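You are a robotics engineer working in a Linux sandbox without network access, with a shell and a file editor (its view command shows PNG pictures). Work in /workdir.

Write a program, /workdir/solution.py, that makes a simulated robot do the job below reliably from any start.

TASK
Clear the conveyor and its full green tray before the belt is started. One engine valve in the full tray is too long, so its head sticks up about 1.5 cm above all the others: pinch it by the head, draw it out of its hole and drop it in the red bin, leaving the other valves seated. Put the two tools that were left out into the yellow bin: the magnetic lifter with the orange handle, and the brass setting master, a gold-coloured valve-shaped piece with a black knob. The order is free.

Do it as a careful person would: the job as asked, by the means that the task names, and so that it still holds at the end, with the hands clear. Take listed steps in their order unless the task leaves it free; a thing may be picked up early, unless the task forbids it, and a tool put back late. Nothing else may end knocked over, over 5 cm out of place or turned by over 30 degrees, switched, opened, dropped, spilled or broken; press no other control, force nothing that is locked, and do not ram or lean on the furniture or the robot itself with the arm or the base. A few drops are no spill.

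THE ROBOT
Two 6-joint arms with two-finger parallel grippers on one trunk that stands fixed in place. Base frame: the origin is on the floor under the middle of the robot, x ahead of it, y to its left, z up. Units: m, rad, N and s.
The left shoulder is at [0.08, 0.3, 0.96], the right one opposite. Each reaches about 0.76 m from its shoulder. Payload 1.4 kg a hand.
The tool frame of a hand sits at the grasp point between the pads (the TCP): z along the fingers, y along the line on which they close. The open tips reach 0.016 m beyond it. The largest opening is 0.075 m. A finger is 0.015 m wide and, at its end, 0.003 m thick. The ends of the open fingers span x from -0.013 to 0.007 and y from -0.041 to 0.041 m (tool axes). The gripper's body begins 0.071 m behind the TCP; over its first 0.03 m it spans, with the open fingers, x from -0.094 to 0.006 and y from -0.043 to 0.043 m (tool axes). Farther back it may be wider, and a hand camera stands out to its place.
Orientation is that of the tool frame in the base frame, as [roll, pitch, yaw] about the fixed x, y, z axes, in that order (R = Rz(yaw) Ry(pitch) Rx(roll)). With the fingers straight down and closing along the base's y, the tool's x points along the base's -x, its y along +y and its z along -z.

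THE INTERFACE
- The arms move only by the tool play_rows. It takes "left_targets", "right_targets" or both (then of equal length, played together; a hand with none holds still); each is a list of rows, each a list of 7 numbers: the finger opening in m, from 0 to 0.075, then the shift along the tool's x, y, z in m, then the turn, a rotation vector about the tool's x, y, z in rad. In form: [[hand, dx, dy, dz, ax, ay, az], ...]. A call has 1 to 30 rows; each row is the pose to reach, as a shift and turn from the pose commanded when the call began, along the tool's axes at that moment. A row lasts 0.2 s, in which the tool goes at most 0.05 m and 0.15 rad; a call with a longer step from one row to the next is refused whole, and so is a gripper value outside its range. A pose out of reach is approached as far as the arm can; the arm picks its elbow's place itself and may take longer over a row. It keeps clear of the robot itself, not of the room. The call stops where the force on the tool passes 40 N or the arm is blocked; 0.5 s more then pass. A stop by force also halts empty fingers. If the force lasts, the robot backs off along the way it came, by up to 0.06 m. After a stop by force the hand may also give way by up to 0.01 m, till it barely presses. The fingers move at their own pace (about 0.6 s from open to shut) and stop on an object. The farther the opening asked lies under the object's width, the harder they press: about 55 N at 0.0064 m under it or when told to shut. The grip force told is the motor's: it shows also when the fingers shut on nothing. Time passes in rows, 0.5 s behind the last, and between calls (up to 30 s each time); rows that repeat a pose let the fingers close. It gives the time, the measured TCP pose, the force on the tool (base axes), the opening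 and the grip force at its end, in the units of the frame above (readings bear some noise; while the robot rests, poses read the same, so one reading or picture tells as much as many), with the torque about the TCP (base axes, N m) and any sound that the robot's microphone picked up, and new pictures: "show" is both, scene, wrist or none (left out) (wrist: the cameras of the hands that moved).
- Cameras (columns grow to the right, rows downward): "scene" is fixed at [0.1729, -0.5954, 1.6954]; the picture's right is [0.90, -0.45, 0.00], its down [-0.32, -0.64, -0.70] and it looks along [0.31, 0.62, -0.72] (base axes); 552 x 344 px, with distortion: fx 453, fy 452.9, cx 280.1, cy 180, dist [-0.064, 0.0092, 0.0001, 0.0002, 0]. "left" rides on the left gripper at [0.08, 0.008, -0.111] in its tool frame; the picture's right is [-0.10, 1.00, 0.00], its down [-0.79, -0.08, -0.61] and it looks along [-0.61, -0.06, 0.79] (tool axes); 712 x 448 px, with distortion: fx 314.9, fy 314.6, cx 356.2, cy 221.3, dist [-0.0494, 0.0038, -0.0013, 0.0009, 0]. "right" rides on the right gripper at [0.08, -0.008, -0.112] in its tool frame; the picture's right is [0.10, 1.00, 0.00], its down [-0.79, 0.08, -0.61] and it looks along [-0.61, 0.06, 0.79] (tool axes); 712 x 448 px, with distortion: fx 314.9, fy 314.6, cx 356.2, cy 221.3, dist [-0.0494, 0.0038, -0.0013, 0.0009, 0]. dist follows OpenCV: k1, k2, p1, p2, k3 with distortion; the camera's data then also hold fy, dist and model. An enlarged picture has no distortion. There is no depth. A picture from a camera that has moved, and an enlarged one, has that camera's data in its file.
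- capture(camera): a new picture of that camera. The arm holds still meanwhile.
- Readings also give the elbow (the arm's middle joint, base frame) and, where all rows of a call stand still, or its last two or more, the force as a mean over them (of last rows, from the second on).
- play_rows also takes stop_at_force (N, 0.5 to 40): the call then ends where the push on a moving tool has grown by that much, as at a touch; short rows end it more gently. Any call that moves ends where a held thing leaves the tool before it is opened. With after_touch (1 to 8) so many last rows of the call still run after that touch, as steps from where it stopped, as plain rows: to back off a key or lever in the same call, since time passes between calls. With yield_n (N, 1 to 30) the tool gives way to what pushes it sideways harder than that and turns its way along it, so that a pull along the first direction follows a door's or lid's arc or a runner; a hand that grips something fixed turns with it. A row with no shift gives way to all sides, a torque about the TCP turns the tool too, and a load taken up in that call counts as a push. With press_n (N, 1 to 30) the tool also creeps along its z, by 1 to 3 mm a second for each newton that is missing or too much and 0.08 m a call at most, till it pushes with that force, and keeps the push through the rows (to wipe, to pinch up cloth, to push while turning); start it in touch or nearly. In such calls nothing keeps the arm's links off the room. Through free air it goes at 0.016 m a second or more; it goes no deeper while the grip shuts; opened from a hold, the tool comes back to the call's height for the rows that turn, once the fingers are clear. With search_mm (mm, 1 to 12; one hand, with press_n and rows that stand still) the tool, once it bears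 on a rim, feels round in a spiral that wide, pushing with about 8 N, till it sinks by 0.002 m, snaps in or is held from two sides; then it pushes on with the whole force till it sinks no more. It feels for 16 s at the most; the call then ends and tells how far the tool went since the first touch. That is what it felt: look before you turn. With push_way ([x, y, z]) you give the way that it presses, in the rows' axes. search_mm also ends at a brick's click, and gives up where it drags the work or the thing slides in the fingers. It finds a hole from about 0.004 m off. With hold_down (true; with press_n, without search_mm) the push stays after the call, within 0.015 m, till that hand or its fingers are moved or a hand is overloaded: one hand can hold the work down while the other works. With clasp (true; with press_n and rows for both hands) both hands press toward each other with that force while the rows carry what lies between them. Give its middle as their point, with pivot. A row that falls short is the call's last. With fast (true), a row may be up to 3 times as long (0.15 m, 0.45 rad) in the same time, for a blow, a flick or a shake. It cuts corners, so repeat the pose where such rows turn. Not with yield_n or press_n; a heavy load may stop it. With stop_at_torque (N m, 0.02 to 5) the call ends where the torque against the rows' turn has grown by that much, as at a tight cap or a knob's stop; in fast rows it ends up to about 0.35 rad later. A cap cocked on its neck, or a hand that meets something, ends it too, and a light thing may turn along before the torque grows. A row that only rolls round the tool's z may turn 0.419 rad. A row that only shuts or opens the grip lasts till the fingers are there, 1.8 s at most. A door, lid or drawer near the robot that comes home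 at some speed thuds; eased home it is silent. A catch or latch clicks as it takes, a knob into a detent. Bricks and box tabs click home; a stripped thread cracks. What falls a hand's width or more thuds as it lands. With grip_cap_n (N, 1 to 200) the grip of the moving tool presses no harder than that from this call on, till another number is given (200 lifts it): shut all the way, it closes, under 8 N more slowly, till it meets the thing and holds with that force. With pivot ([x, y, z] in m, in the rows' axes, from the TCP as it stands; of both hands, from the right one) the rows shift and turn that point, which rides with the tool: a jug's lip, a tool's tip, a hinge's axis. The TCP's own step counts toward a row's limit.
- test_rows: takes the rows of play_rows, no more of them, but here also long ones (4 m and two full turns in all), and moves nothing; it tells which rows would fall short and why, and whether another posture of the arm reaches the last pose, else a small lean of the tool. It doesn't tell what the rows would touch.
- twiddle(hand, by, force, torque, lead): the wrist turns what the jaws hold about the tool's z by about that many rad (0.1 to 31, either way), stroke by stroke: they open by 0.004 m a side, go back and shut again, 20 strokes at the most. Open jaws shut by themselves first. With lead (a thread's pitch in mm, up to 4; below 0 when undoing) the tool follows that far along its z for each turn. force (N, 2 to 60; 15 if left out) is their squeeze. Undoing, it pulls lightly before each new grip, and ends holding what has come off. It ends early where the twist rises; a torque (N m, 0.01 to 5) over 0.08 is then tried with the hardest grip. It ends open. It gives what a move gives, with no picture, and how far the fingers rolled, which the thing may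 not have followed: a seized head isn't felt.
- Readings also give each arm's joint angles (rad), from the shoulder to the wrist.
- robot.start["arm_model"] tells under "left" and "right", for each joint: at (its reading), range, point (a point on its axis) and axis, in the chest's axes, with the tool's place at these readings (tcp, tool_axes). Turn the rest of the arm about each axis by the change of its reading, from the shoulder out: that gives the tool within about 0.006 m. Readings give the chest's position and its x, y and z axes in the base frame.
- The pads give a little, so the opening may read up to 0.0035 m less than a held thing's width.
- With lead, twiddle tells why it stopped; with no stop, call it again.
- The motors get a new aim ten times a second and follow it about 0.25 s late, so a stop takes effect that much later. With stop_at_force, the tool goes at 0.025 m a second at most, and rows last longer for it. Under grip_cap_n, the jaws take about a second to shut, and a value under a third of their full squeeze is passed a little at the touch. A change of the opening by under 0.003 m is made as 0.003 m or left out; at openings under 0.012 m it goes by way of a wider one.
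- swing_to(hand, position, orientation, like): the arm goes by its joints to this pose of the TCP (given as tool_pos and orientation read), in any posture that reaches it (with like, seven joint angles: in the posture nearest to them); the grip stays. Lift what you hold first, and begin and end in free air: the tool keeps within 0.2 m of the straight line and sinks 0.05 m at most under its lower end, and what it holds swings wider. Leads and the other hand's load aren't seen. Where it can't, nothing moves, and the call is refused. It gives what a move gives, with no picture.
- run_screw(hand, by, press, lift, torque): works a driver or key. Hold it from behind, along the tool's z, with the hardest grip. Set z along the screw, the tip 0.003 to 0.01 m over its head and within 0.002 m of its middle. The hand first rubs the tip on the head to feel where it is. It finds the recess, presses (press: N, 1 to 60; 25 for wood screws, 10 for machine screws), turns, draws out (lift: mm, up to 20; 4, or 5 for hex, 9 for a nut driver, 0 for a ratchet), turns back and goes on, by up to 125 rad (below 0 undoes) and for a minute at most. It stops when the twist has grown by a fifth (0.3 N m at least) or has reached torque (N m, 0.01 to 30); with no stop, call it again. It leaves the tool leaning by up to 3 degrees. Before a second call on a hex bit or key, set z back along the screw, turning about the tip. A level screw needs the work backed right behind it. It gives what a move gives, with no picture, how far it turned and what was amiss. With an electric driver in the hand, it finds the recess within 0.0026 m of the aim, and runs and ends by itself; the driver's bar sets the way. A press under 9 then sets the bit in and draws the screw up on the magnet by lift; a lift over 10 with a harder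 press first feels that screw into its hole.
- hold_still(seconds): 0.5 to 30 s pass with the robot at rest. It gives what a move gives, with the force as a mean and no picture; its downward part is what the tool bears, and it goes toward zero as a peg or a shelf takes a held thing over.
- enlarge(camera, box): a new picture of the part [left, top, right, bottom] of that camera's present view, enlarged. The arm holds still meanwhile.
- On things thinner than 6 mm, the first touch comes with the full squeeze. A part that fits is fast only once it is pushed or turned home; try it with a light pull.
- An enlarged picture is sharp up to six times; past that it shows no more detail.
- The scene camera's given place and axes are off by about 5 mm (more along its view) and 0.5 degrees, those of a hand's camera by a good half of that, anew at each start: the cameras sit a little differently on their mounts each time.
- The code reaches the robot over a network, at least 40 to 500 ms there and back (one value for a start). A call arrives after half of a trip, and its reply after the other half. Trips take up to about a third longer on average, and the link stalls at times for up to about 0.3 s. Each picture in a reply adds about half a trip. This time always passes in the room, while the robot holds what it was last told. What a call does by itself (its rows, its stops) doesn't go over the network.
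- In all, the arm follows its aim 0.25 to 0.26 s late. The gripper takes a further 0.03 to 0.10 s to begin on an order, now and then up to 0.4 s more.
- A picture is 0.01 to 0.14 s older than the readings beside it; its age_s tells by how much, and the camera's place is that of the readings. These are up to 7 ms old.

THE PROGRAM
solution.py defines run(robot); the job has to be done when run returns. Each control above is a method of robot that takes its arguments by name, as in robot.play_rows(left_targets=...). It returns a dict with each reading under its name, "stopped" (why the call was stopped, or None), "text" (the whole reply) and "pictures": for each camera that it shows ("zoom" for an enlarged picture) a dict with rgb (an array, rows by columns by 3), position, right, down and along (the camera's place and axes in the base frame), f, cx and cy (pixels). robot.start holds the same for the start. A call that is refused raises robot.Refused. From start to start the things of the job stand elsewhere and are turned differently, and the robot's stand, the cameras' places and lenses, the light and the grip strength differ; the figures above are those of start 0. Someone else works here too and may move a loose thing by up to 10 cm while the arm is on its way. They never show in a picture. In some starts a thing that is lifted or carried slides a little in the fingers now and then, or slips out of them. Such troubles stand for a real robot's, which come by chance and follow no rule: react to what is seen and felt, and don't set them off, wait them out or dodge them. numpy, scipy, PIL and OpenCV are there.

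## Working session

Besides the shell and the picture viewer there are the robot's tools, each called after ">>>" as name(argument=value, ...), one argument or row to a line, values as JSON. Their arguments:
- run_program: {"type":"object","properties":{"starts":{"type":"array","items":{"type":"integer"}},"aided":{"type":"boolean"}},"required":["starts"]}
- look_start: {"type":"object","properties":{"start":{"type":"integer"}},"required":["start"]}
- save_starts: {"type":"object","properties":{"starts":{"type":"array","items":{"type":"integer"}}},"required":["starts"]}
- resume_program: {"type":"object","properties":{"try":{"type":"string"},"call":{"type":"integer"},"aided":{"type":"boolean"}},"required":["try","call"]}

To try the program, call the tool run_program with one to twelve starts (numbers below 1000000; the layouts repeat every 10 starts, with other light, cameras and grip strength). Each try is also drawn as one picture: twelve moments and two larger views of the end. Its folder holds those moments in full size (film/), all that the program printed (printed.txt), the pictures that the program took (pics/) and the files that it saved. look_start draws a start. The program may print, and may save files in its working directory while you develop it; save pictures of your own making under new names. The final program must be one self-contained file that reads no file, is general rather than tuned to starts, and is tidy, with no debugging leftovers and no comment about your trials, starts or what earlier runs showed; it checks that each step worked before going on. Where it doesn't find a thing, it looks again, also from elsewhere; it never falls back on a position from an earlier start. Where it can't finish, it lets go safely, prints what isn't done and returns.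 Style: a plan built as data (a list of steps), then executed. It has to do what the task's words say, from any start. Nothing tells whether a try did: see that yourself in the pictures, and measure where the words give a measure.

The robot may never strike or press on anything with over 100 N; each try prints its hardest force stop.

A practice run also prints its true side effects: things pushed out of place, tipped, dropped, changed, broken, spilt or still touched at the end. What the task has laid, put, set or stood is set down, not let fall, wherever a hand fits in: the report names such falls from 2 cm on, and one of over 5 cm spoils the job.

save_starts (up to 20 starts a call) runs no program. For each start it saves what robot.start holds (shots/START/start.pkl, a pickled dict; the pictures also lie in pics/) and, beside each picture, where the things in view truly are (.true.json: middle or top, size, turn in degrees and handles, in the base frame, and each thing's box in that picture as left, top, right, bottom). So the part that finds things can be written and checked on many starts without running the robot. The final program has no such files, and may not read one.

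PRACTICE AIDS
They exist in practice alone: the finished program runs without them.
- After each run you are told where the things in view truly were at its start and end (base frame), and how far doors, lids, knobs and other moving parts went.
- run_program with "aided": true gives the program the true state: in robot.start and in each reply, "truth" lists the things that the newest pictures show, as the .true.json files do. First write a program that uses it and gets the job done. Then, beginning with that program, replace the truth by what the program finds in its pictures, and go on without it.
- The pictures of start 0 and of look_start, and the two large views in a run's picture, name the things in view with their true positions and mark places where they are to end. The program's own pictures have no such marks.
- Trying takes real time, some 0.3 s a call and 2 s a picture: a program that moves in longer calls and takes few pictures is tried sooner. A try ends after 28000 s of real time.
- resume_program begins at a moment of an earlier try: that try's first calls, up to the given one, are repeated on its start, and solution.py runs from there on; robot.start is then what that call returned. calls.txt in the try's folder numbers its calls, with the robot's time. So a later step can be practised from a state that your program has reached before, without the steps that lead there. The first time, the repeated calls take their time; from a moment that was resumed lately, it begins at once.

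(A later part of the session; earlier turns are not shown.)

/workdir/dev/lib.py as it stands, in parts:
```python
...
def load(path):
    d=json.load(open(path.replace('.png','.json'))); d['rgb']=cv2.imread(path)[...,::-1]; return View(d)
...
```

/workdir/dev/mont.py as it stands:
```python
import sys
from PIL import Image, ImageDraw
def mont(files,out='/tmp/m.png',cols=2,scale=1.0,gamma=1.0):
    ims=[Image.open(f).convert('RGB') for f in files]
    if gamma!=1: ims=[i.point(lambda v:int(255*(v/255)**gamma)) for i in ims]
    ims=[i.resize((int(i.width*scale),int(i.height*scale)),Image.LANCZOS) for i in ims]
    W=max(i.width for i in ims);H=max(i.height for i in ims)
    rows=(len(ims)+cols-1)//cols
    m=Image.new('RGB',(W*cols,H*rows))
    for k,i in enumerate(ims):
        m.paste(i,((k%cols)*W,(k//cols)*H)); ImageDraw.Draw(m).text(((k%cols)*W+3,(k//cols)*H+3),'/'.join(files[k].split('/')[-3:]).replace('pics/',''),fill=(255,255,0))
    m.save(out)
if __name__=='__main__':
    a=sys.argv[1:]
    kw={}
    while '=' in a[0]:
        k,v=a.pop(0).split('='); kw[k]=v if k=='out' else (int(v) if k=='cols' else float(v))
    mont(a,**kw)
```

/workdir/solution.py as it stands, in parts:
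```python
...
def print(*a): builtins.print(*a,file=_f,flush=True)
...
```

View /workdir/start0/pics/000_scene.png

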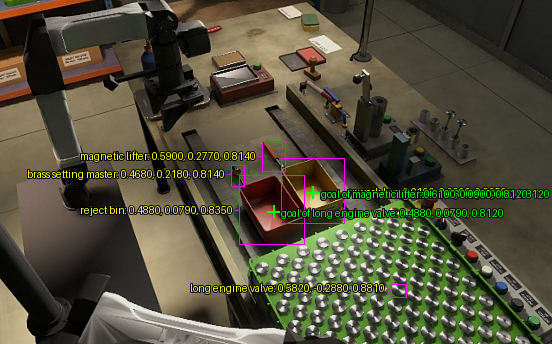

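```bash
cd /workdir; cat solution.py | tail -60; ls runs/006_start8/pics | head -50; cat shots/0/pics/000_scene.true.json | python3 -c "
import json,sys
d=json.load(sys.stdin)
for t in d['things']: print(t)
" | cut -c1-400
```

```text
            q=np.clip(q+dq,s.rng[:,0],s.rng[:,1])
        return q,np.linalg.norm(e)
def pose(heading,tilt,spin=0):
    # heading: azimuth toward which the fingers lean; tilt from vertical; spin about tool z
    D=np.diag([-1.,1,-1])
    return (Rot.from_euler('z',heading)*Rot.from_euler('y',-tilt)).as_matrix()@D@Rot.from_euler('z',spin).as_matrix()
LOG=[]
_f=open('out.txt','w')
import builtins
def print(*a): builtins.print(*a,file=_f,flush=True)
class H:
    def __init__(s,robot,name):
        s.r=robot; s.n=name; s.last=robot.start; s.arm=Arm(robot.start,name)
        s.p,s.R=s.meas(); s.open=0.075
    def meas(s):
        return np.array(s.last[s.n+'_tool_pos']),Rot.from_euler('xyz',s.last[s.n+'_orientation']).as_matrix()
    def q(s): return np.array(s.last[s.n+'_joint angles'])[s.arm.idx]
    def go(s,p=None,R=None,open=None,show=None,step=0.04,tag='',hold=0,joint=False,**kw):
        p=s.p if p is None else np.array(p,float); R=s.R if R is None else R
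        if open is not None: s.open=open
        q0,_=s.arm.ik(s.p,s.R,s.q()); q1,e=s.arm.ik(p,R,q0)
        if e>1e-3: print(tag,'unreachable',e); return None
        d=s.R.T@(p-s.p); w=Rot.from_matrix(s.R.T@R).as_rotvec()
        n=int(max(1,np.ceil(np.linalg.norm(d)/step),np.ceil(np.linalg.norm(w)/0.12)))
        if joint:
            n=min(30,int(n*1.3)+1); rows=[]
            for k in range(1,n+1):
                pk,Rk,_,_=s.arm.fk(q0+(q1-q0)*k/n)
                rows.append([s.open,*(s.R.T@(pk-s.p)),*Rot.from_matrix(s.R.T@Rk).as_rotvec()])
        else: rows=[[s.open,*(d*k/n),*(w*k/n)] for k in range(1,n+1)]
        rows+=[rows[-1]]*hold
        rows=[[float(x) for x in r] for r in rows]
        if show: kw['show']=show
        s.last=s.r.play_rows(**{s.n+'_targets':rows},**kw)
        s.p,s.R=p,R
        mp,mR=s.meas()
        print(tag,s.n,'cmd',np.round(p,4),'err mm',np.round((mp-p)*1000,1),'deg',np.round(np.degrees(Rot.from_matrix(mR@R.T).as_rotvec()),2),'F',s.last[s.n+'_contact_force'],'open',s.last[s.n+'_opening'],s.last[s.n+'_grasp_force'],'stop',s.last['stopped'],'t',s.last['clock'])
        LOG.append((tag,s.n,p.copy(),R.copy(),s.last))
        if 'out of reach' in s.last['text'] or s.last['stopped']:
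            print([l for l in s.last['text'].split('\n') if 'reach' in l]); s.p,s.R=mp,mR
        return s.last
def dump(): pickle.dump(LOG,open('log.pkl','wb'))
rad=np.radians
def run(robot):
    T={t['name']:t for t in robot.start['truth']}
    R=H(robot,'right'); L=H(robot,'left')
    dy=T['reject bin']['centre'][1]-0.079
    P=lambda h,t,s: pose(rad(h),rad(t),rad(s))
    L.go([0.53,0.40+dy,0.92],P(0,8,-70),tag='a',joint=True)
    for o in (0.075,0.05,0.03,0.0):
        L.go(open=o,tag=f'o{o}',show='wrist',hold=4)
        r=robot.enlarge(camera='left',box=[237,140,475,290]); LOG.append((f'z{o}','left',0,0,r))
    L.go([0.50,0.30+dy,1.0],P(0,10,-90),tag='b',joint=True,open=0.03)
    sc=robot.start['pictures']['scene']
    d=L.p+[0,0.02,0.03]-sc['position']; u=sc['cx']+sc['f']*(d@sc['right'])/(d@sc['along']); w=sc['cy']+sc['f']*(d@sc['down'])/(d@sc['along'])
    r=robot.enlarge(camera='scene',box=[max(0,int(u-46)),max(0,int(w-29)),min(552,int(u+46)),int(w+29)]); LOG.append(('z','scene',0,0,r))
    for n in ('reject bin','brass setting master','magnetic lifter'):
        d=np.array(T[n]['centre'])-sc['position']; u=sc['cx']+sc['f']*(d@sc['right'])/(d@sc['along']); w=sc['cy']+sc['f']*(d@sc['down'])/(d@sc['along'])
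        r=robot.enlarge(camera='scene',box=[max(0,int(u-46)),max(0,int(w-29)),min(552,int(u+46)),int(w+29)]); LOG.append(('z','scene',0,0,r))
    dump()
000_left.json
000_left.png
000_right.json
000_right.png
000_scene.json
000_scene.png
001_right.json
001_right.png
002_right.json
002_right.png
003_right.json
003_right.png
005_right.json
005_right.png
006_right.json
006_right.png
007_right.json
007_right.png
008_right.json
008_right.png
010_right.json
010_right.png
012_right.json
012_right.png
013_right.json
013_right.png
015_right.json
015_right.png
016_right.json
016_right.png
017_right.json
017_right.png
018_right.json
018_right.png
020_right.json
020_right.png
021_right.json
021_right.png
022_right.json
022_right.png
024_left.json
024_left.png
025_left.json
025_left.png
026_left.json
026_left.png
028_left.json
028_left.png
029_left.json
029_left.png
{'name': 'long engine valve', 'centre': [0.582, -0.288, 0.881], 'size': [0.028, 0.028, 0.11], 'yaw': -180.0, 'tilt': 1, 'foot_top_z': [0.826, 0.936], 'box': [391, 284, 406, 297]}
{'name': 'reject bin', 'centre': [0.488, 0.079, 0.835], 'size': [0.16, 0.105, 0.06], 'yaw': -90.0, 'tilt': 0, 'foot_top_z': [0.805, 0.865], 'box': [239, 175, 304, 244]}
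{'name': 'brass setting master', 'centre': [0.468, 0.218, 0.814], 'size': [0.028, 0.028, 0.122], 'yaw': 180.0, 'tilt': 84, 'foot_top_z': [0.791, 0.837], 'box': [231, 165, 244, 186]}
{'name': 'rework bin', 'centre': [0.61, 0.09, 0.835], 'size': [0.16, 0.105, 0.06], 'yaw': 88.0, 'tilt': 0, 'foot_top_z': [0.805, 0.865], 'box': [281, 158, 344, 223]}
{'name': 'magnetic lifter', 'centre': [0.59, 0.277, 0.814], 'size': [0.018, 0.021, 0.125], 'yaw': 180.0, 'tilt': 90, 'foot_top_z': [0.8, 0.828], 'box': [262, 141, 285, 171]}
{'name': 'engine valve', 'centre': [0.372, -0.453, 0.882], 'size': [0.028, 0.028, 0.096], 'yaw': 180.0, 'tilt': 0, 'foot_top_z': [0.834, 0.93]}
{'name': 'engine valve', 'centre': [0.372, -0.5, 0.882], 'size': [0.028, 0.028, 0.096], 'yaw': -180.0, 'tilt': 0, 'foot_top_z': [0.834, 0.93]}
{'name': 'engine valve', 'centre': [0.372, -0.406, 0.882], 'size': [0.028, 0.028, 0.096], 'yaw': 180.0, 'tilt': 0, 'foot_top_z': [0.834, 0.93]}
{'name': 'engine valve', 'centre': [0.395, -0.476, 0.882], 'size': [0.028, 0.028, 0.096], 'yaw': 180.0, 'tilt': 0, 'foot_top_z': [0.834, 0.93]}
{'name': 'engine valve', 'centre': [0.395, -0.429, 0.882], 'size': [0.028, 0.028, 0.096], 'yaw': -180.0, 'tilt': 0, 'foot_top_z': [0.834, 0.93]}
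{'name': 'engine valve', 'centre': [0.395, -0.523, 0.882], 'size': [0.028, 0.028, 0.096], 'yaw': -180.0, 'tilt': 0, 'foot_top_z': [0.834, 0.93]}
{'name': 'engine valve', 'centre': [0.395, -0.382, 0.882], 'size': [0.028, 0.028, 0.096], 'yaw': -180.0, 'tilt': 0, 'foot_top_z': [0.834, 0.93]}
{'name': 'engine valve', 'centre': [0.419, -0.453, 0.882], 'size': [0.028, 0.028, 0.096], 'yaw': 180.0, 'tilt': 0, 'foot_top_z': [0.834, 0.93]}
{'name': 'engine valve', 'centre': [0.419, -0.5, 0.882], 'size': [0.028, 0.028, 0.096], 'yaw': 180.0, 'tilt': 0, 'foot_top_z': [0.834, 0.93]}
{'name': 'engine valve', 'centre': [0.419, -0.406, 0.882], 'size': [0.028, 0.028, 0.096], 'yaw': -180.0, 'tilt': 0, 'foot_top_z': [0.834, 0.93]}
{'name': 'engine valve', 'centre': [0.442, -0.476, 0.882], 'size': [0.028, 0.028, 0.096], 'yaw': 180.0, 'tilt': 0, 'foot_top_z': [0.834, 0.93]}
```

```bash
cd /workdir; python3 - <<'E'
import pickle,numpy as np
np.set_printoptions(precision=3,suppress=True,linewidth=190)
L=pickle.load(open('runs/006_start8/log.pkl','rb'))
for k,(tag,n,p,R,r) in enumerate(L):
    print(k,tag,n,p,R[:,2],list(r['pictures']), r[n+'_opening'])
E
python3 dev/mont.py gamma=0.8 cols=2 runs/006_start8/pics/00{1,5,7}_right.png runs/006_start8/pics/0{12,17,21}_right.png
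```

```text
0 R0 right [ 0.42 -0.4   1.07] [ 0.342  0.    -0.94 ] ['right'] 0.0749
1 R1 right [ 0.48 -0.3   1.04] [ 0.342  0.    -0.94 ] ['right'] 0.0749
2 R2 right [ 0.48 -0.3   1.04] [ 0.342  0.    -0.94 ] ['right'] 0.0749
3 R3 right [ 0.48 -0.3   1.04] [ 0.342  0.    -0.94 ] ['right'] 0.0749
4 R4 right [ 0.48 -0.3   1.04] [ 0.342  0.    -0.94 ] ['right'] 0.0749
5 R5 right [ 0.48 -0.3   1.04] [ 0.342  0.    -0.94 ] ['right'] 0.0749
6 R6 right [ 0.48 -0.3   1.04] [ 0.342  0.    -0.94 ] ['right'] 0.0749
7 R7 right [ 0.48 -0.3   1.04] [ 0.342  0.    -0.94 ] ['right'] 0.0749
8 R8 right [ 0.48 -0.3   1.04] [ 0.366 -0.211 -0.906] ['right'] 0.0749
9 R9 right [ 0.48 -0.3   1.04] [ 0.366  0.211 -0.906] ['right'] 0.0749
10 R10 right [ 0.58 -0.28  1.04] [ 0.643  0.    -0.766] ['right'] 0.0749
11 R11 right [ 0.58 -0.28  0.99] [ 0.643  0.    -0.766] ['right'] 0.0749
12 R12 right [ 0.55 -0.28  1.02] [ 0.643  0.    -0.766] ['right'] 0.0749
13 R13 right [ 0.55 -0.28  1.02] [ 0.53   0.    -0.848] ['right'] 0.0749
14 R14 right [ 0.55 -0.45  1.02] [ 0.604 -0.22  -0.766] ['right'] 0.0749
15 R15 right [ 0.53 -0.15  1.02] [ 0.604  0.22  -0.766] ['right'] 0.0749
16 R16 right [ 0.35 -0.45  1.06] [ 0.259  0.    -0.966] ['right'] 0.0749
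17 L0 left [0.4  0.2  1.06] [ 0.342  0.    -0.94 ] ['left'] 0.0749
18 L1 left [ 0.42 -0.08  1.06] [ 0.455 -0.455 -0.766] ['left'] 0.0749
19 L2 left [ 0.42 -0.08  1.06] [ 0.455 -0.455 -0.766] ['left'] 0.0749
20 L3 left [ 0.42 -0.08  1.06] [ 0.455 -0.455 -0.766] ['left'] 0.0749
21 L4 left [ 0.42 -0.08  1.06] [ 0.455 -0.455 -0.766] ['left'] 0.0749
22 L5 left [ 0.42 -0.08  1.06] [ 0.455 -0.455 -0.766] ['left'] 0.0749
23 L6 left [ 0.45 -0.15  1.03] [ 0.542 -0.542 -0.643] ['left'] 0.0749
```

View /tmp/m.png

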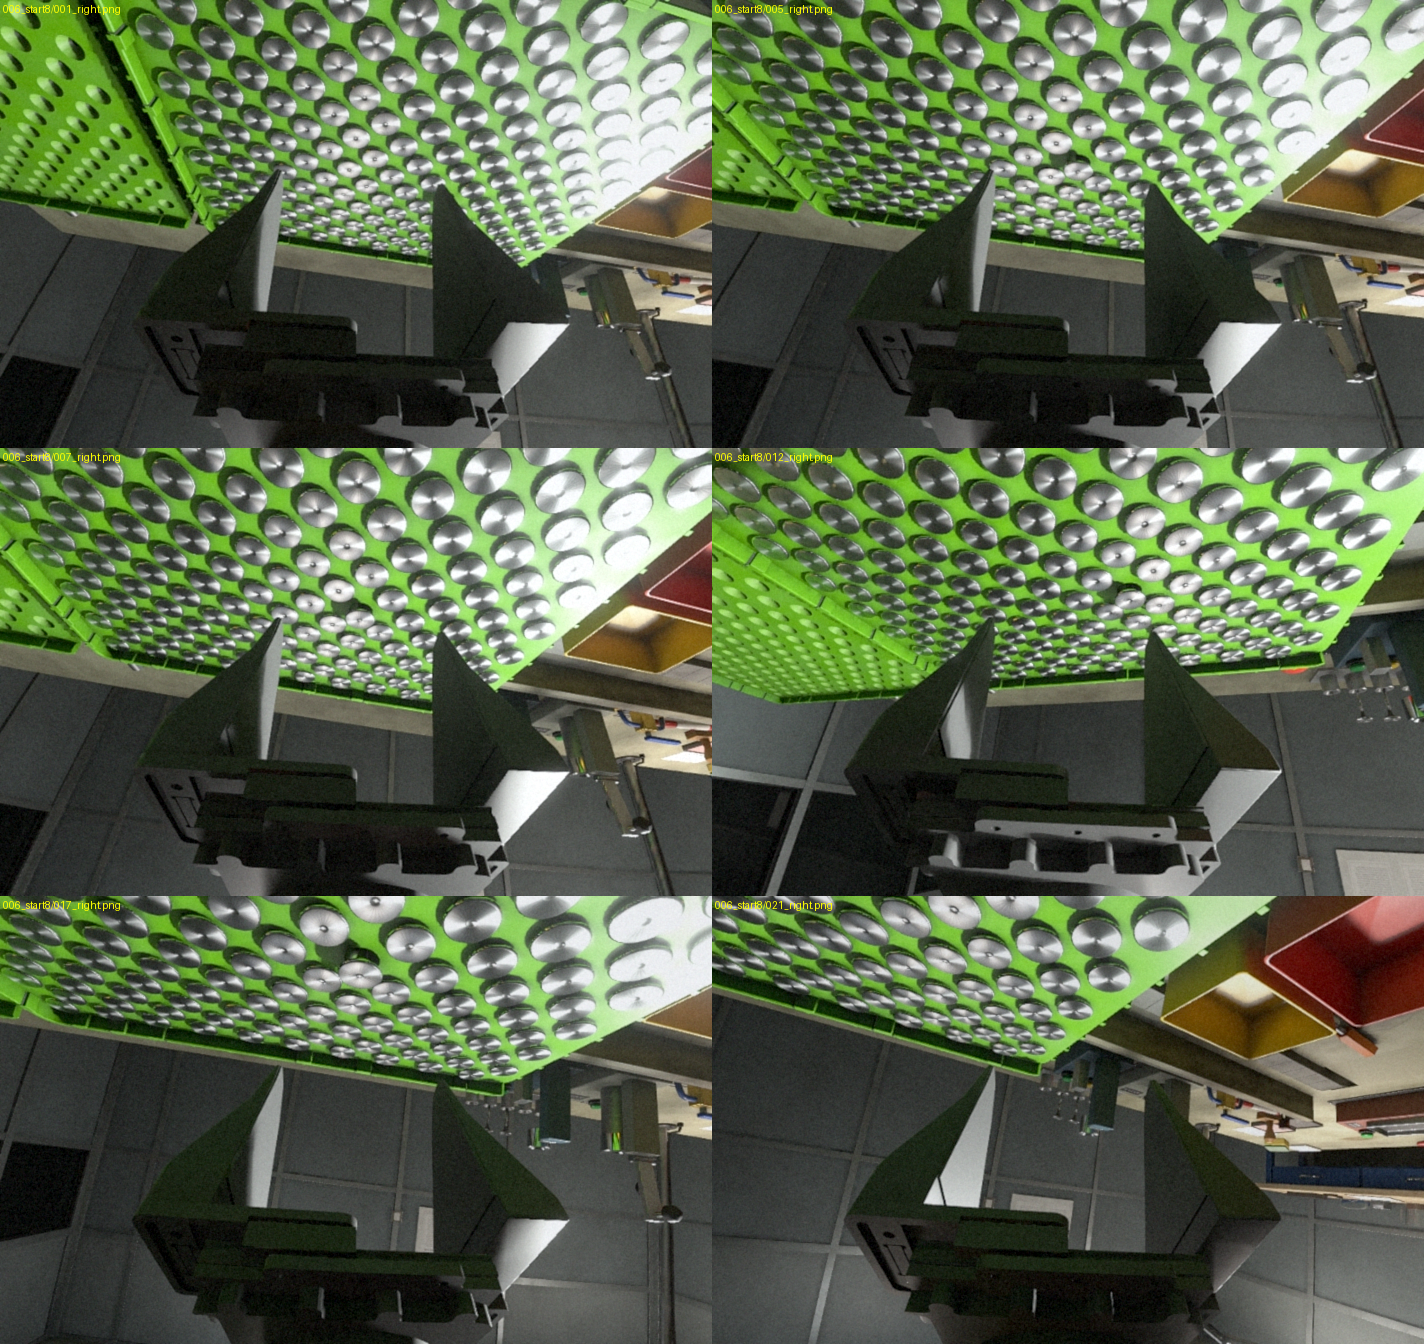

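```bash
cd /workdir; python3 dev/mont.py gamma=0.8 cols=3 $(for s in 0 1 2 3 4 5 6 7 8 9 13 17; do echo shots/$s/pics/000_scene.png; done)
```

```text
(no output)
```

View /tmp/m.png

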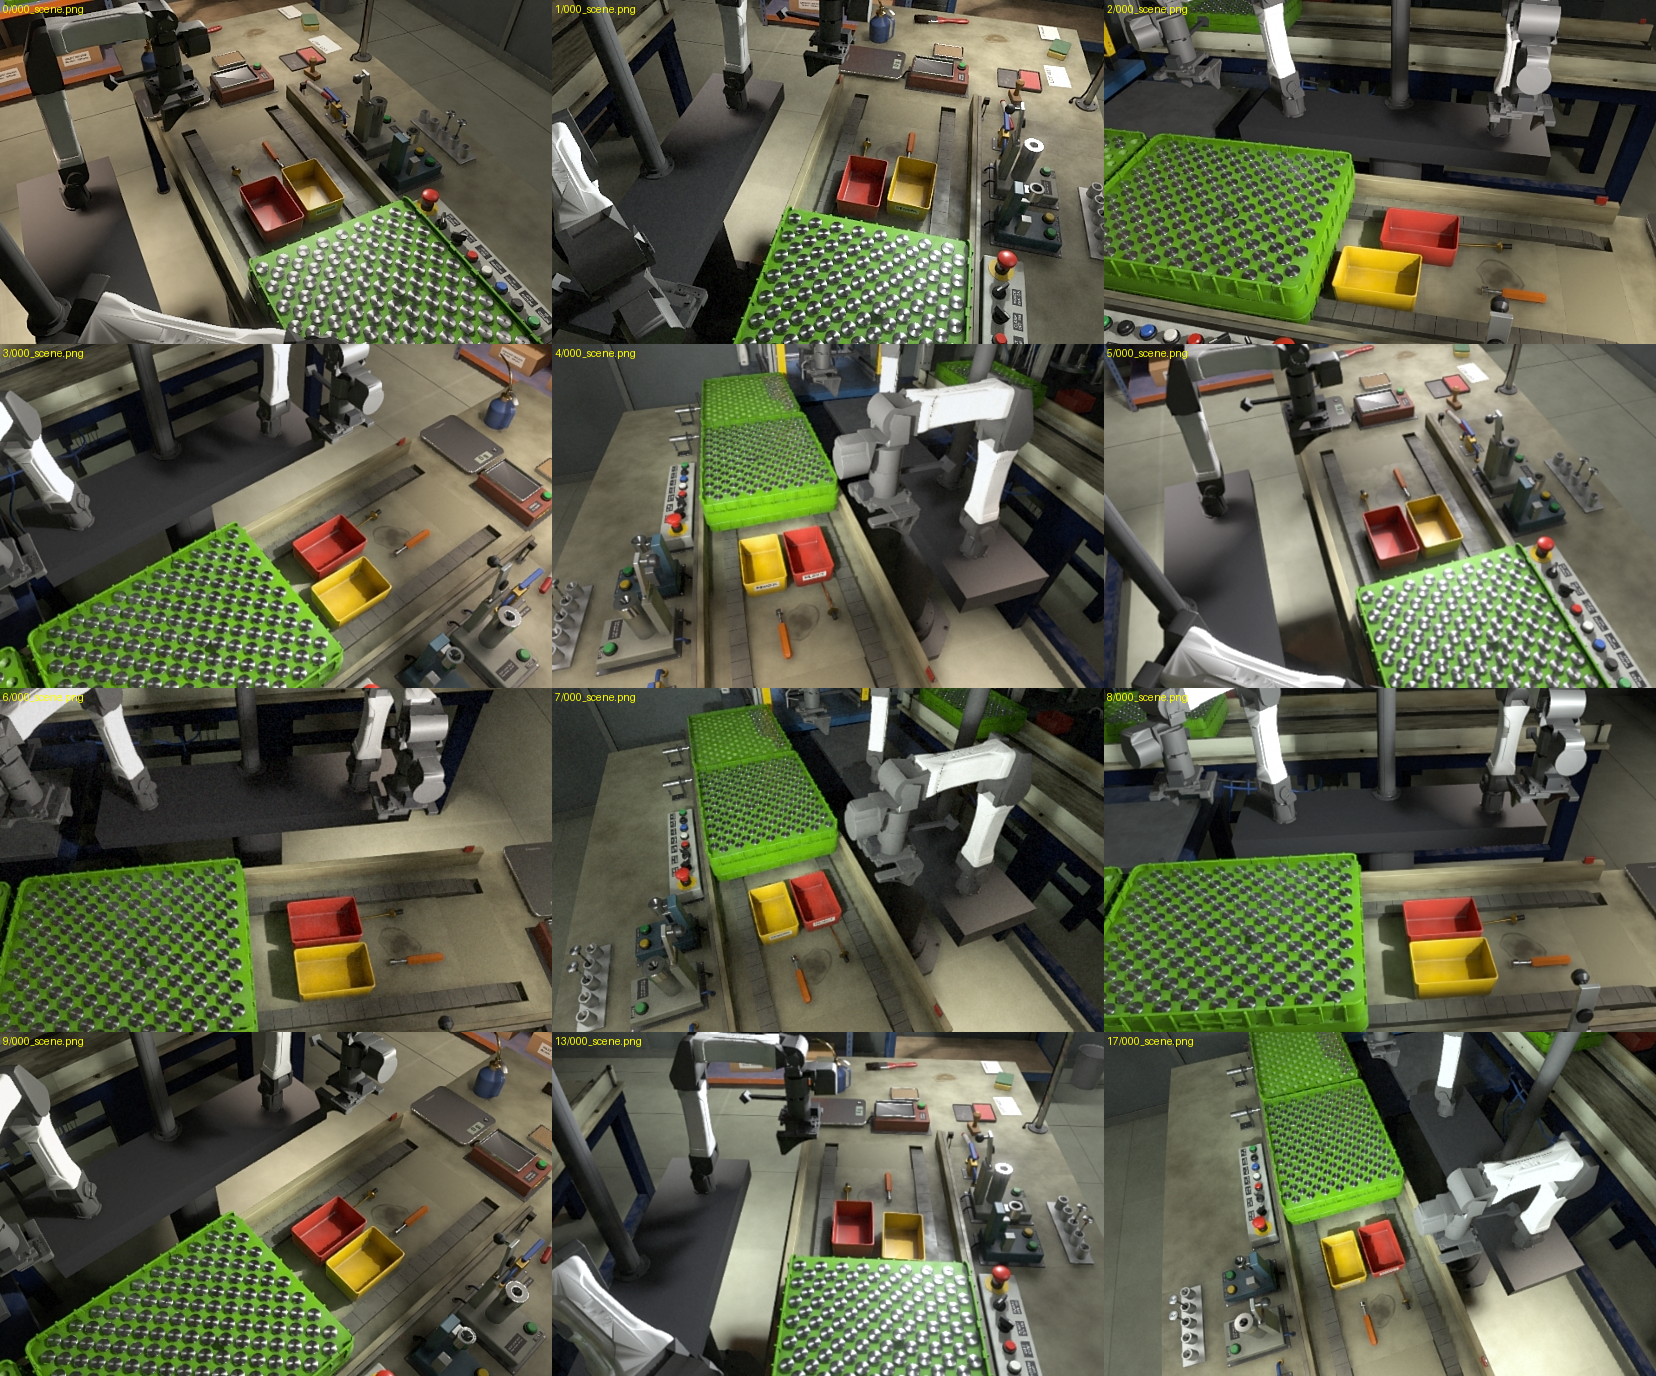

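```bash
cd /workdir; python3 - <<'E'
import pickle,numpy as np
np.set_printoptions(precision=4,suppress=True,linewidth=190)
for s in (0,3):
  d=pickle.load(open(f'shots/{s}/start.pkl','rb'))
  for h in ('left','right'):
    m=d['arm_model'][h]
    print(s,h)
    for k in m: print(' ',k,np.array(m[k]).tolist())
  print(d['chest position'],d['chest axes'])
print(d.keys())
print(d['text'][:3000])
E
cat dev/t6.py; sed -n 1,200p dev/t4.py
```

```text
0 left
  at [-0.00436, 0.08412, 0.0, 1.53135, 1.52524, 1.57725, -0.00471]
  range [[-2.58309, 3.01942], [-1.53589, 2.05949], [0.0, 0.0], [0.03491, 3.05433], [-1.53589, 1.53589], [0.03491, 3.10669], [-2.05949, 2.05949]]
  point [[0.06, 0.3, -0.0409], [0.08, 0.3001, 0.0], [0.08, 0.3001, 0.0], [0.1022, 0.3002, 0.2631], [0.3496, 0.3012, 0.312], [0.3892, 0.3014, 0.238], [0.3497, 0.3015, 0.2027]]
  axis [[0.0, 0.0, -1.0], [-0.0043, 1.0, 0.0], [0.0, 0.0, 0.0], [-0.0043, 1.0, 0.0], [-0.0043, 1.0, 0.0], [1.0, 0.0043, 0.0006], [-0.0006, -0.0064, 1.0]]
  slides [False, False, False, False, False, False, False]
  tcp [0.3058, 0.3023, 0.0717]
  tool_axes [[-1.0, 0.0004, -0.0006], [0.0004, 1.0, 0.0064], [0.0006, 0.0064, -1.0]]
0 right
  at [-0.63198, 0.02426, 0.0, 1.58476, 1.52978, 1.58022, -0.62832]
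  range [[-2.58309, 3.01942], [-1.53589, 2.05949], [0.0, 0.0], [0.03491, 3.05433], [-1.53589, 1.53589], [0.03491, 3.10669], [-2.05949, 2.05949]]
  point [[0.06, -0.3, -0.0409], [0.0762, -0.3118, 0.0], [0.0762, -0.3118, 0.0], [0.0813, -0.3156, 0.2639], [0.2807, -0.4615, 0.3146], [0.3127, -0.485, 0.2407], [0.2807, -0.462, 0.2053]]
  axis [[0.0, 0.0, 1.0], [0.5907, 0.8069, 0.0], [0.0, 0.0, 0.0], [0.5907, 0.8069, 0.0], [0.5907, 0.8069, 0.0], [-0.8069, 0.5907, -0.003], [-0.0031, -0.0093, -1.0]]
  slides [False, False, False, False, False, False, False]
  tcp [0.2363, -0.4631, 0.0744]
  tool_axes [[-1.0, 0.0038, 0.0031], [0.0037, 1.0, -0.0093], [-0.0031, -0.0093, -1.0]]
[-0.0, 0.0002, 0.9601] [[1.0, 0.0, 0.0], [0.0, 1.0, 0.0], [0.0, 0.0, 1.0]]
3 left
  at [0.00506, 0.08238, 0.0, 1.54601, 1.51425, 1.57935, -0.00384]
  range [[-2.58309, 3.01942], [-1.53589, 2.05949], [0.0, 0.0], [0.03491, 3.05433], [-1.53589, 1.53589], [0.03491, 3.10669], [-2.05949, 2.05949]]
  point [[0.06, 0.3, -0.0409], [0.08, 0.2999, 0.0], [0.08, 0.2999, 0.0], [0.1017, 0.2998, 0.2631], [0.3498, 0.2985, 0.3089], [0.3892, 0.2984, 0.2349], [0.3497, 0.2989, 0.1996]]
  axis [[0.0, 0.0, -1.0], [0.005, 1.0, 0.0], [0.0, 0.0, 0.0], [0.005, 1.0, 0.0], [0.005, 1.0, 0.0], [1.0, -0.005, -0.0009], [0.0009, -0.0086, 1.0]]
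  slides [False, False, False, False, False, False, False]
  tcp [0.3056, 0.3004, 0.0687]
  tool_axes [[-1.0, 0.0089, 0.0009], [0.0089, 0.9999, 0.0086], [-0.0009, 0.0086, -1.0]]
3 right
  at [-0.63041, 0.02217, 0.0, 1.58197, 1.46747, 1.56975, -0.63129]
  range [[-2.58309, 3.01942], [-1.53589, 2.05949], [0.0, 0.0], [0.03491, 3.05433], [-1.53589, 1.53589], [0.03491, 3.10669], [-2.05949, 2.05949]]
  point [[0.06, -0.3, -0.0409], [0.0762, -0.3118, 0.0], [0.0762, -0.3118, 0.0], [0.0809, -0.3152, 0.2639], [0.2803, -0.4607, 0.3157], [0.3163, -0.487, 0.2447], [0.2865, -0.4652, 0.2067]]
  axis [[0.0, 0.0, 1.0], [0.5894, 0.8078, 0.0], [0.0, 0.0, 0.0], [0.5894, 0.8078, 0.0], [0.5894, 0.8078, 0.0], [-0.8059, 0.588, -0.0698], [0.057, -0.0404, -0.9976]]
  slides [False, False, False, False, False, False, False]
  tcp [0.25, -0.4706, 0.0735]
  tool_axes [[-0.9984, -0.0022, -0.057], [0.0001, 0.9992, -0.0404], [0.057, -0.0404, -0.9976]]
[0.0, -0.0002, 0.9601] [[1.0, 0.0, 0.0], [0.0, 1.0, 0.0], [0.0, 0.0, 1.0]]
dict_keys(['stopped', 'text', 'clock', 'left_tool_pos', 'left_orientation', 'left_contact_force', 'left_torque', 'left_opening', 'left_grasp_force', 'left_joint angles', 'left_elbow', 'right_tool_pos', 'right_orientation', 'right_contact_force', 'right_torque', 'right_opening', 'right_grasp_force', 'right_joint angles', 'right_elbow', 'chest position', 'chest axes', 'pictures', 'arm_model'])
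clock: 0.0
left_tool_pos: [0.3056, 0.3003, 1.0288]
left_orientation: [3.133, -0.002, 3.133]
left_contact_force: [-1.0, -0.2, 0.5]
left_torque: [0.06, 0.0, -0.03]
left_opening: 0.0749
left_grasp_force: 0.0
left_joint angles: [0.005, 0.082, 0.0, 1.546, 1.515, 1.58, -0.003]
left_elbow: [0.102, 0.3, 1.223]
right_tool_pos: [0.2499, -0.4706, 1.0335]
right_orientation: [-3.102, 0.058, -3.14]
right_contact_force: [0.8, 0.8, 0.9]
right_torque: [0.01, -0.01, 0.0]
right_opening: 0.0749
right_grasp_force: 0.1
right_joint angles: [-0.63, 0.023, 0.0, 1.581, 1.468, 1.569, -0.632]
right_elbow: [0.081, -0.3151, 1.2239]
chest position: [0.0, -0.0002, 0.9601]
chest axes: [[1.0, 0.0, 0.0], [0.0, 1.0, 0.0], [0.0, 0.0, 1.0]]
from vis import *
import pickle,json
np.set_printoptions(precision=4,suppress=True,linewidth=170)
def scene(s):
    d=pickle.load(open(f'../shots/{s}/start.pkl','rb')); v=View(d['pictures']['scene'])
    T={t['name']:t for t in json.load(open(f'../shots/{s}/pics/000_scene.true.json'))['things']}
    dy=T['reject bin']['centre'][1]-0.079
    N=true_nodes(dy); G=greenness(v.rgb); w=v
    B=head_blobs(v,G,[0.3,-0.65],[0.8,0.1]); k=cKDTree(N).query(B)[1]; sh=np.median(N[k]-B,0); w=v.moved(v.p+sh,v.R)
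    for _ in range(2):
        c,good=head_centres(w,G,N,0.005)
        uv=w.project(c[good]); n=N[good]
        def mv(x): return v.moved(v.p+x[:3],Rot.from_rotvec(x[3:]).as_matrix()@v.R)
        r=least_squares(lambda x:np.r_[(mv(x).on_plane(uv,HEADS_Z)-n)[:,:2].ravel()/0.001,x[:3]/0.006,x[3:]/0.008],np.zeros(6),loss='soft_l1',x_scale=0.01); w=mv(r.x)
    print(s,len(B),good.sum(),'plane shift',sh*1000,'pose',r.x[:3]*1000,np.degrees(r.x[3:]))
    return w,T,dy
def rect(c,hx,hy,z,yaw=0):
    P=np.array([[hx,hy],[hx,-hy],[-hx,-hy],[-hx,hy],[hx,hy]])@np.array([[np.cos(yaw),np.sin(yaw)],[-np.sin(yaw),np.cos(yaw)]])+np.array(c)[:2]
    P=np.c_[P,np.full(5,z)]; return np.concatenate([np.linspace(a,b,12) for a,b in zip(P[:-1],P[1:])])
if __name__=='__main__':
  ims=[]
  for s,box in ((1,(230,80,470,344)),(4,(120,110,360,344)),(8,(200,130,540,344)),(2,(180,140,520,344))):
    v,T,dy=scene(s); K=3
    im=cv2.resize(((v.rgb/255.)**0.7*255).astype(np.uint8)[...,::-1],None,fx=K,fy=K,interpolation=cv2.INTER_CUBIC)
    def draw(P,col): cv2.polylines(im,[(((v.project(P)+0.5)*K-0.5)*16).astype(np.int32)],False,col,1,cv2.LINE_AA,4)
    for n in ('reject bin','rework bin'):
        draw(rect(T[n]['centre'],0.08,0.0525,0.865,np.radians(T[n]['yaw'])),(255,255,0)); draw(rect(T[n]['centre'],0.074,0.0465,0.805,np.radians(T[n]['yaw'])),(255,0,0))
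    draw(rect([0.547,-0.347+dy],0.20,0.25,0.930),(255,0,255)); draw(rect([0.547,-0.347+dy],0.20,0.25,0.82),(255,0,255))
    for sg in (-1,1):
        draw(rect([0.547+sg*0.13,0.16+dy],0.02,0.30,0.815),(0,255,255))
        draw(rect([0.547+sg*0.215,0.16+dy],0.008,0.30,0.86),(0,0,255))
    ims.append(im[box[1]*K:box[3]*K,box[0]*K:box[2]*K])
  M=np.zeros((792+645,720+1020,3),np.uint8)
  M[:792,:720]=ims[0]; M[:ims[2].shape[0],720:]=ims[2]; M[650:650+ims[3].shape[0],720:]=ims[3]; M[792:,:720]=ims[1][:645]
  cv2.imwrite('/tmp/m.png',M)
from vis import *
import pickle
np.set_printoptions(precision=2,suppress=True,linewidth=170)
LOG=pickle.load(open('../runs/007_start8/log.pkl','rb'))
def toolview(r,n,pic):
    v=View(pic); t=np.array(r[n+'_tool_pos']); Rt=Rot.from_euler('xyz',r[n+'_orientation']).as_matrix()
    return v.moved(Rt.T@(v.p-t),Rt.T@v.R)
V=[]
for i,(tag,n,p,R,r) in enumerate(LOG):
    if tag.startswith('o'):
        V.append((toolview(r,n,r['pictures']['left']),r['left_opening'],False))
        V.append((toolview(r,n,LOG[i+1][4]['pictures']['zoom']),r['left_opening'],True))
        print(tag,r['left_opening'],V[-1][0].p,V[-2][0].p,list(LOG[i+1][4].keys()))
def line_pts(a,b,s,w,n=14):
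    t=np.linspace(0.12,0.88,n)[:,None]; P=a+(b-a)*t; P=P.copy(); P[:,1]=s*(P[:,1]+w/2); return P
# vertices: x, y offset from pad plane, z
X0=np.array([[6,2.5,15],[6,7,-8],[6,22,-45],[-2,0,16],[-11,0,6],[-40,2,-22]])/1000
segs=[(0,1),(1,2),(3,4),(4,5)]
X=X0.copy(); SH=np.zeros(6)
V=[(v.moved(V[-2][0].p,V[-2][0].R),w,z) for v,w,z in V]
for it,reach in enumerate((8,6,4,3,2,2,1.5)):
    obs=[]
    for v,w,z in V:
        g=cv2.GaussianBlur(v.rgb.astype(np.float32).mean(2),(0,0),1.0); k=3 if z else 1
        for s in (-1,1):
            for si,(a,b) in enumerate(segs):
                if si>=2 and w<0.04: continue
                uv=v.moved(v.p+SH[:3],Rot.from_rotvec(SH[3:]).as_matrix()@v.R).project(line_pts(X[a],X[b],s,w)); d=uv[-1]-uv[0]; d/=np.linalg.norm(d); nrm=np.array([-d[1],d[0]])
                if nrm[0]*s*(1 if si<2 else -1)<0: nrm=-nrm
                o=np.arange(-reach*k,reach*k+.01,0.25)
                for u in uv:
                    q=u+o[:,None]*nrm
                    if q.min()<2 or q[:,0].max()>v.w-3 or q[:,1].max()>v.h-3: continue
                    pr=np.gradient(ndimage.map_coordinates(g,[q[:,1],q[:,0]],order=3 if False else 1))
                    pr=ndimage.gaussian_filter1d(pr,2); j=pr.argmax()
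                    if pr[j]>1.2 and 0<j<len(o)-1: obs.append((v,w,s,si,q[j],k))
    rays=np.array([o[0].rays(o[4]) for o in obs]); rays/=np.linalg.norm(rays,axis=1)[:,None]
    cp=np.array([o[0].p for o in obs]); W=np.array([o[1] for o in obs]); S=np.array([o[2] for o in obs]); SI=np.array([o[3] for o in obs]); K=np.array([o[5] for o in obs])
    def res(x):
        Y=x[:18].reshape(6,3); sh=x[18:21]; rot=Rot.from_rotvec(x[21:24]).as_matrix()
        A=Y[np.array(segs)[SI,0]].copy(); B=Y[np.array(segs)[SI,1]].copy()
        for Q in (A,B): Q[:,1]=S*(Q[:,1]+W/2)
        n=np.cross(A-cp-sh,B-cp-sh); n/=np.linalg.norm(n,axis=1)[:,None]
        return np.r_[((rays@rot.T)*n).sum(1)*315*np.sqrt(K)/0.3,(Y-X0).ravel()/0.01,sh/[1e-4,0.005,1e-4],x[21:24]/0.002,(Y[3:5,1])/0.0001]
    r=least_squares(res,np.r_[X.ravel(),SH],loss='soft_l1',x_scale=0.001)
    X=r.x[:18].reshape(6,3); SH=r.x[18:]; print(len(obs),np.median(np.abs(r.fun))*0.3,r.x[18:21]*1000,np.degrees(r.x[21:]))
print(X*1000)
ims=[]
for v,w,z in (V[0],V[1],V[3],V[7]):
    v=v.moved(v.p+r.x[18:21],Rot.from_rotvec(r.x[21:24]).as_matrix()@v.R)
    im=np.ascontiguousarray(((v.rgb/255.)**0.6*255).astype(np.uint8)[:448,:,::-1])
    for s in (-1,1):
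        Y=X.copy(); Y[:,1]=s*(Y[:,1]+w/2); uv=v.project(Y)
        for a,b in segs: cv2.line(im,tuple((uv[a]*16).astype(int)),tuple((uv[b]*16).astype(int)),(0,0,255),1,cv2.LINE_AA,4)
        for u in uv: cv2.circle(im,tuple(u.astype(int)),3,(0,255,0),1)
    ims.append(im)
cv2.imwrite('/tmp/m.png',np.vstack([np.hstack(ims[:2]),np.hstack(ims[2:])]))
v,w,z=V[1]; v=v.moved(v.p+r.x[18:21],Rot.from_rotvec(r.x[21:24]).as_matrix()@v.R)
for s,pts in ((-1,[(136,152),(151,207),(153,300),(152,400)]),(1,[(607,113),(603,172),(617,290),(634,400)])):
    for u in pts:
        ry=v.rays(np.array(u,float)); print(s,(v.p+ry*(s*w/2-v.p[1])/ry[1])*1000)
```

```bash
cd /workdir/dev; cat t2.py t3.py t7.py; python3 t3.py | cut -c1-220 | head -40
```

```text
from vis import *
from kin import Arm
import pickle,sys
np.set_printoptions(precision=2,suppress=True,linewidth=170)
out={}
for run,dy,st in (('006_start8',0,8),('006_start2',0.05,2),('006_start3',0.1,3)):
    LOG=pickle.load(open(f'../runs/{run}/log.pkl','rb')); N=true_nodes(dy)
    start=pickle.load(open(f'../shots/{st}/start.pkl','rb'))
    for hand in ('right','left'):
        arm=Arm(start,hand); D=[]
        for tag,n,p,R,r in LOG:
            if n!=hand: continue
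            v=View(r['pictures'][n]); v.tcp=np.array(r[n+'_tool_pos']); Rt=Rot.from_euler('xyz',r[n+'_orientation']).as_matrix()
            o=calib(v,N)
            if o is None: continue
            w=o[0]
            D.append((tag,np.array(r[n+'_joint angles'])[arm.idx],v.tcp,Rt,v.p,v.R,w.p,w.R))
        out[st,hand]=(arm,D)
pickle.dump(out,open('cal.pkl','wb'))
from vis import *
from kin import Arm
import pickle,sys
np.set_printoptions(precision=2,suppress=True,linewidth=170)
out=pickle.load(open('cal.pkl','rb'))
for key,(arm,D) in out.items():
    def pred(x,d):
        tag,q,t,Rt,cp,cR,wp,wR=d
        p0,R0,_,_=arm.fk(q); p1,R1,_,_=arm.fk(q+x[:6])
        dR=R1@R0.T; tt=t+p1-p0+x[12:15]; RR=dR@Rt
        c=Rt.T@(cp-t)+x[6:9]; C=Rot.from_rotvec(x[9:12]).as_matrix()@Rt.T@cR
        return tt+RR@c,RR@C,tt,RR
    def err(x,d):
        p,R,tt,RR=pred(x,d); wp,wR=d[6:8]
        dR=wR@R.T; return np.r_[(wp+dR@(tt-p)-tt)*1000,np.degrees(Rot.from_matrix(dR).as_rotvec())]
    def res(x): return np.r_[np.concatenate([err(x,d)/[1.5,1.5,1.5,.3,.3,.3] for d in D]),x[:6]/0.06,x[6:9]/0.003,x[9:12]/0.005,x[12:]/0.03]
    r=least_squares(res,np.zeros(15),loss='cauchy',x_scale=0.01)
    E=np.array([err(r.x,d) for d in D])
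    print(key,'b deg',np.degrees(r.x[:6]),'cam mm',r.x[6:9]*1000,np.degrees(r.x[9:12]),'base',r.x[12:]*1000)
    ok=np.abs(E[:,:3]).max(1)<12
    print('   n',ok.sum(),len(D),'rms',np.sqrt((E[ok]**2).mean(0)),'max',np.abs(E[ok]).max(0))
    if key==(3,'right') or key==(2,'right'):
        for d,e in zip(D,E): print('     ',d[0],e,d[1])
from vis import *
np.set_printoptions(precision=2,suppress=True,linewidth=170)
import collections
S=collections.defaultdict(list)
for s in range(20):
  for c in ('scene','left'):
    v=load(f'../shots/{s}/pics/000_{c}.png'); T={t['name']:t for t in json.load(open(f'../shots/{s}/pics/000_{c}.true.json'))['things']}
    f=cv2.GaussianBlur(v.rgb.astype(np.float32),(0,0),0.7); r,g,b=f[...,0],f[...,1],f[...,2]
    sat=(r-b)/(r+10); hue=(g-b)/np.maximum(r-b,1)
    for n,fr in (('magnetic lifter',0.15),('brass setting master',0.04),('reject bin',0.3),('rework bin',0.3)):
        if n not in T or 'box' not in T[n]: continue
        x0,y0,x1,y1=T[n]['box']; sl=np.s_[max(y0,0):y1,max(x0,0):x1]; a,h,R=sat[sl].ravel(),hue[sl].ravel(),r[sl].ravel()
        if n in('brass setting master','rework bin'): k=(h>0.45)&(a>0.2); a,h,R=a[k],h[k],R[k]
        if n=='reject bin': k=h<0.3; a,h,R=a[k],h[k],R[k]
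        if len(a)<30: continue
        k=a>=np.quantile(a,1-fr) if 'bin' not in n else a>0.4
        if k.sum()<3: continue
        S[n,c].append([np.median(a[k]),*np.percentile(h[k],[10,50,90]),np.median(R[k])])
        if n=='magnetic lifter': k=a<np.quantile(a,0.5); S['beige',c].append([np.median(a[k]),*np.percentile(h[k],[10,50,90]),np.median(R[k])])
for k in sorted(S): A=np.array(S[k]); print(k,len(A),'min',A.min(0),'med',np.median(A,0),'max',A.max(0))
(8, 'right') b deg [ 0.41  0.07 -0.27 -1.35  1.64 -4.46] cam mm [ 1.99 -1.79 -5.21] [-0.19 -0.42  0.01] base [-7.04  4.94 -6.42]
   n 17 17 rms [0.35 0.89 0.57 0.14 0.1  0.17] max [0.71 1.71 1.28 0.32 0.24 0.34]
(8, 'left') b deg [ 0.48 -0.6   1.2   1.05  1.    0.79] cam mm [ 1.63 -0.65 -0.71] [0.36 0.26 0.01] base [ 7.32  0.67 -7.84]
   n 6 7 rms [0.7  0.79 0.83 0.64 0.23 0.23] max [0.94 1.73 1.25 1.54 0.45 0.45]
(2, 'right') b deg [-0.02 -0.33 -0.09  4.77  0.05  0.05] cam mm [ 6.7  -1.31 -9.27] [-0.47 -0.08  0.02] base [ 21.1   -0.35 -16.02]
   n 15 17 rms [0.45 0.78 0.5  0.11 0.12 0.23] max [1.02 1.66 0.97 0.28 0.28 0.64]
      R0 [-1.02 -0.89  0.6   0.02 -0.12 -0.16] [-0.29  0.31  1.09  1.4   1.48 -0.28]
      R1 [-0.12 -0.37  0.55  0.1  -0.1  -0.04] [-0.    0.47  0.98  1.34  1.56 -0.01]
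      R2 [ 0.27  1.   -0.57  0.01  0.02  0.23] [-0.03  0.47  1.    1.32  1.56  0.31]
      R3 [ 0.04 -0.84  0.44  0.04 -0.14 -0.17] [-0.    0.48  0.98  1.33  1.57  0.01]
      R4 [-0.4  -0.09 -0.12  0.04 -0.07 -0.17] [ 0.04  0.47  1.    1.32  1.58 -0.31]
      R5 [ 0.01  1.66 -0.29 -0.11 -0.07  0.64] [ 0.01  0.48  0.98  1.33  1.57 -0.  ]
      R6 [-0.09  0.13 -0.25 -0.28  0.    0.29] [-0.11  0.33  1.25  1.22  1.54  1.28]
      R7 [44.57  0.8   0.05  0.06  0.1  -0.28] [ 0.11  0.33  1.26  1.21  1.6  -1.28]
      R8 [ 0.2   1.11  0.58  0.08 -0.14  0.22] [0.04 0.4  1.1  1.25 1.79 0.51]
      R9 [ -0.66 -44.83   0.89  -0.09  -0.03   0.13] [-0.04  0.41  1.09  1.26  1.35 -0.51]
      R10 [-0.53 -0.65 -0.26 -0.13  0.28  0.07] [0.04 0.54 1.   0.91 1.59 0.03]
      R11 [-0.09 -0.66 -0.62 -0.04  0.16 -0.1 ] [0.04 0.52 1.25 0.69 1.59 0.03]
      R12 [ 0.66 -0.33  0.13 -0.01 -0.05 -0.09] [0.04 0.4  1.31 0.74 1.59 0.03]
      R13 [ 0.31 -0.68  0.56  0.03 -0.09 -0.09] [0.04 0.53 1.04 1.   1.59 0.03]
      R14 [ 0.53  1.06 -0.23  0.23  0.13  0.26] [-0.28  0.5   1.17  0.8   1.61  0.04]
      R15 [-0.05  0.14 -0.48 -0.01  0.11 -0.1 ] [ 0.3   0.41  1.29  0.75  1.55 -0.03]
      R16 [ 0.77  0.02 -0.97  0.02  0.07  0.04] [-0.47  0.21  1.27  1.44  1.46 -0.46]
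(2, 'left') b deg [-0.18  1.31  0.25 -0.68  1.61  0.85] cam mm [ 0.16 -0.95 -1.36] [ 0.14 -0.16  0.01] base [-5.99 -1.7  -1.84]
   n 6 7 rms [0.56 0.48 0.69 0.42 0.21 0.24] max [0.95 0.82 1.24 0.97 0.44 0.38]
(3, 'right') b deg [ 0.9   0.16  0.4   7.11 -0.31  0.68] cam mm [ 2.76  2.01 -0.12] [-0.19  0.02 -0.03] base [28.31 -5.81 -9.82]
   n 11 12 rms [0.38 0.91 0.9  0.11 0.08 0.16] max [0.67 1.73 2.45 0.2  0.18 0.25]
      R0 [-0.48 -1.4  -0.63  0.04 -0.01 -0.15] [-0.28  0.31  1.09  1.4   1.49 -0.27]
      R1 [-0.06 -1.04  0.18  0.14 -0.05 -0.07] [-0.    0.47  0.99  1.34  1.57 -0.01]
      R2 [ 0.09  0.23 -0.49  0.11  0.01  0.17] [-0.03  0.47  0.99  1.33  1.56  0.31]
      R3 [ 0.04 -0.93 -0.13  0.07 -0.07 -0.2 ] [-0.    0.47  0.99  1.33  1.57  0.01]
      R4 [-0.27  0.22 -0.27 -0.01  0.01 -0.09] [ 0.03  0.48  1.    1.33  1.58 -0.31]
      R5 [-0.28  0.89  0.07 -0.05 -0.06  0.21] [ 0.01  0.47  0.98  1.33  1.57 -0.01]
      R6 [ 0.67  0.11 -0.83 -0.2   0.14  0.15] [-0.11  0.33  1.25  1.22  1.53  1.28]
      R7 [46.69 -0.05  1.6   0.03  0.02 -0.26] [ 0.12  0.33  1.26  1.22  1.61 -1.28]
      R8 [ 0.63  1.73  0.9   0.11 -0.01  0.15] [0.04 0.41 1.1  1.26 1.79 0.51]
      R9 [-0.18  0.84  0.69 -0.18 -0.03  0.1 ] [-0.03  0.41  1.09  1.26  1.35 -0.51]
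      R13 [-0.42 -0.78  0.45 -0.09 -0.02 -0.25] [0.04 0.53 1.03 1.01 1.59 0.04]
      R16 [ 0.4   0.18 -2.45  0.12  0.18  0.14] [-0.47  0.2   1.27  1.43  1.46 -0.46]
(3, 'left') b deg [-0.39  0.86  0.6  -2.89  0.29 -2.3 ] cam mm [-0.25  1.55 -2.66] [-0.06 -0.36 -0.01] base [-12.51  -1.59  -0.32]
```

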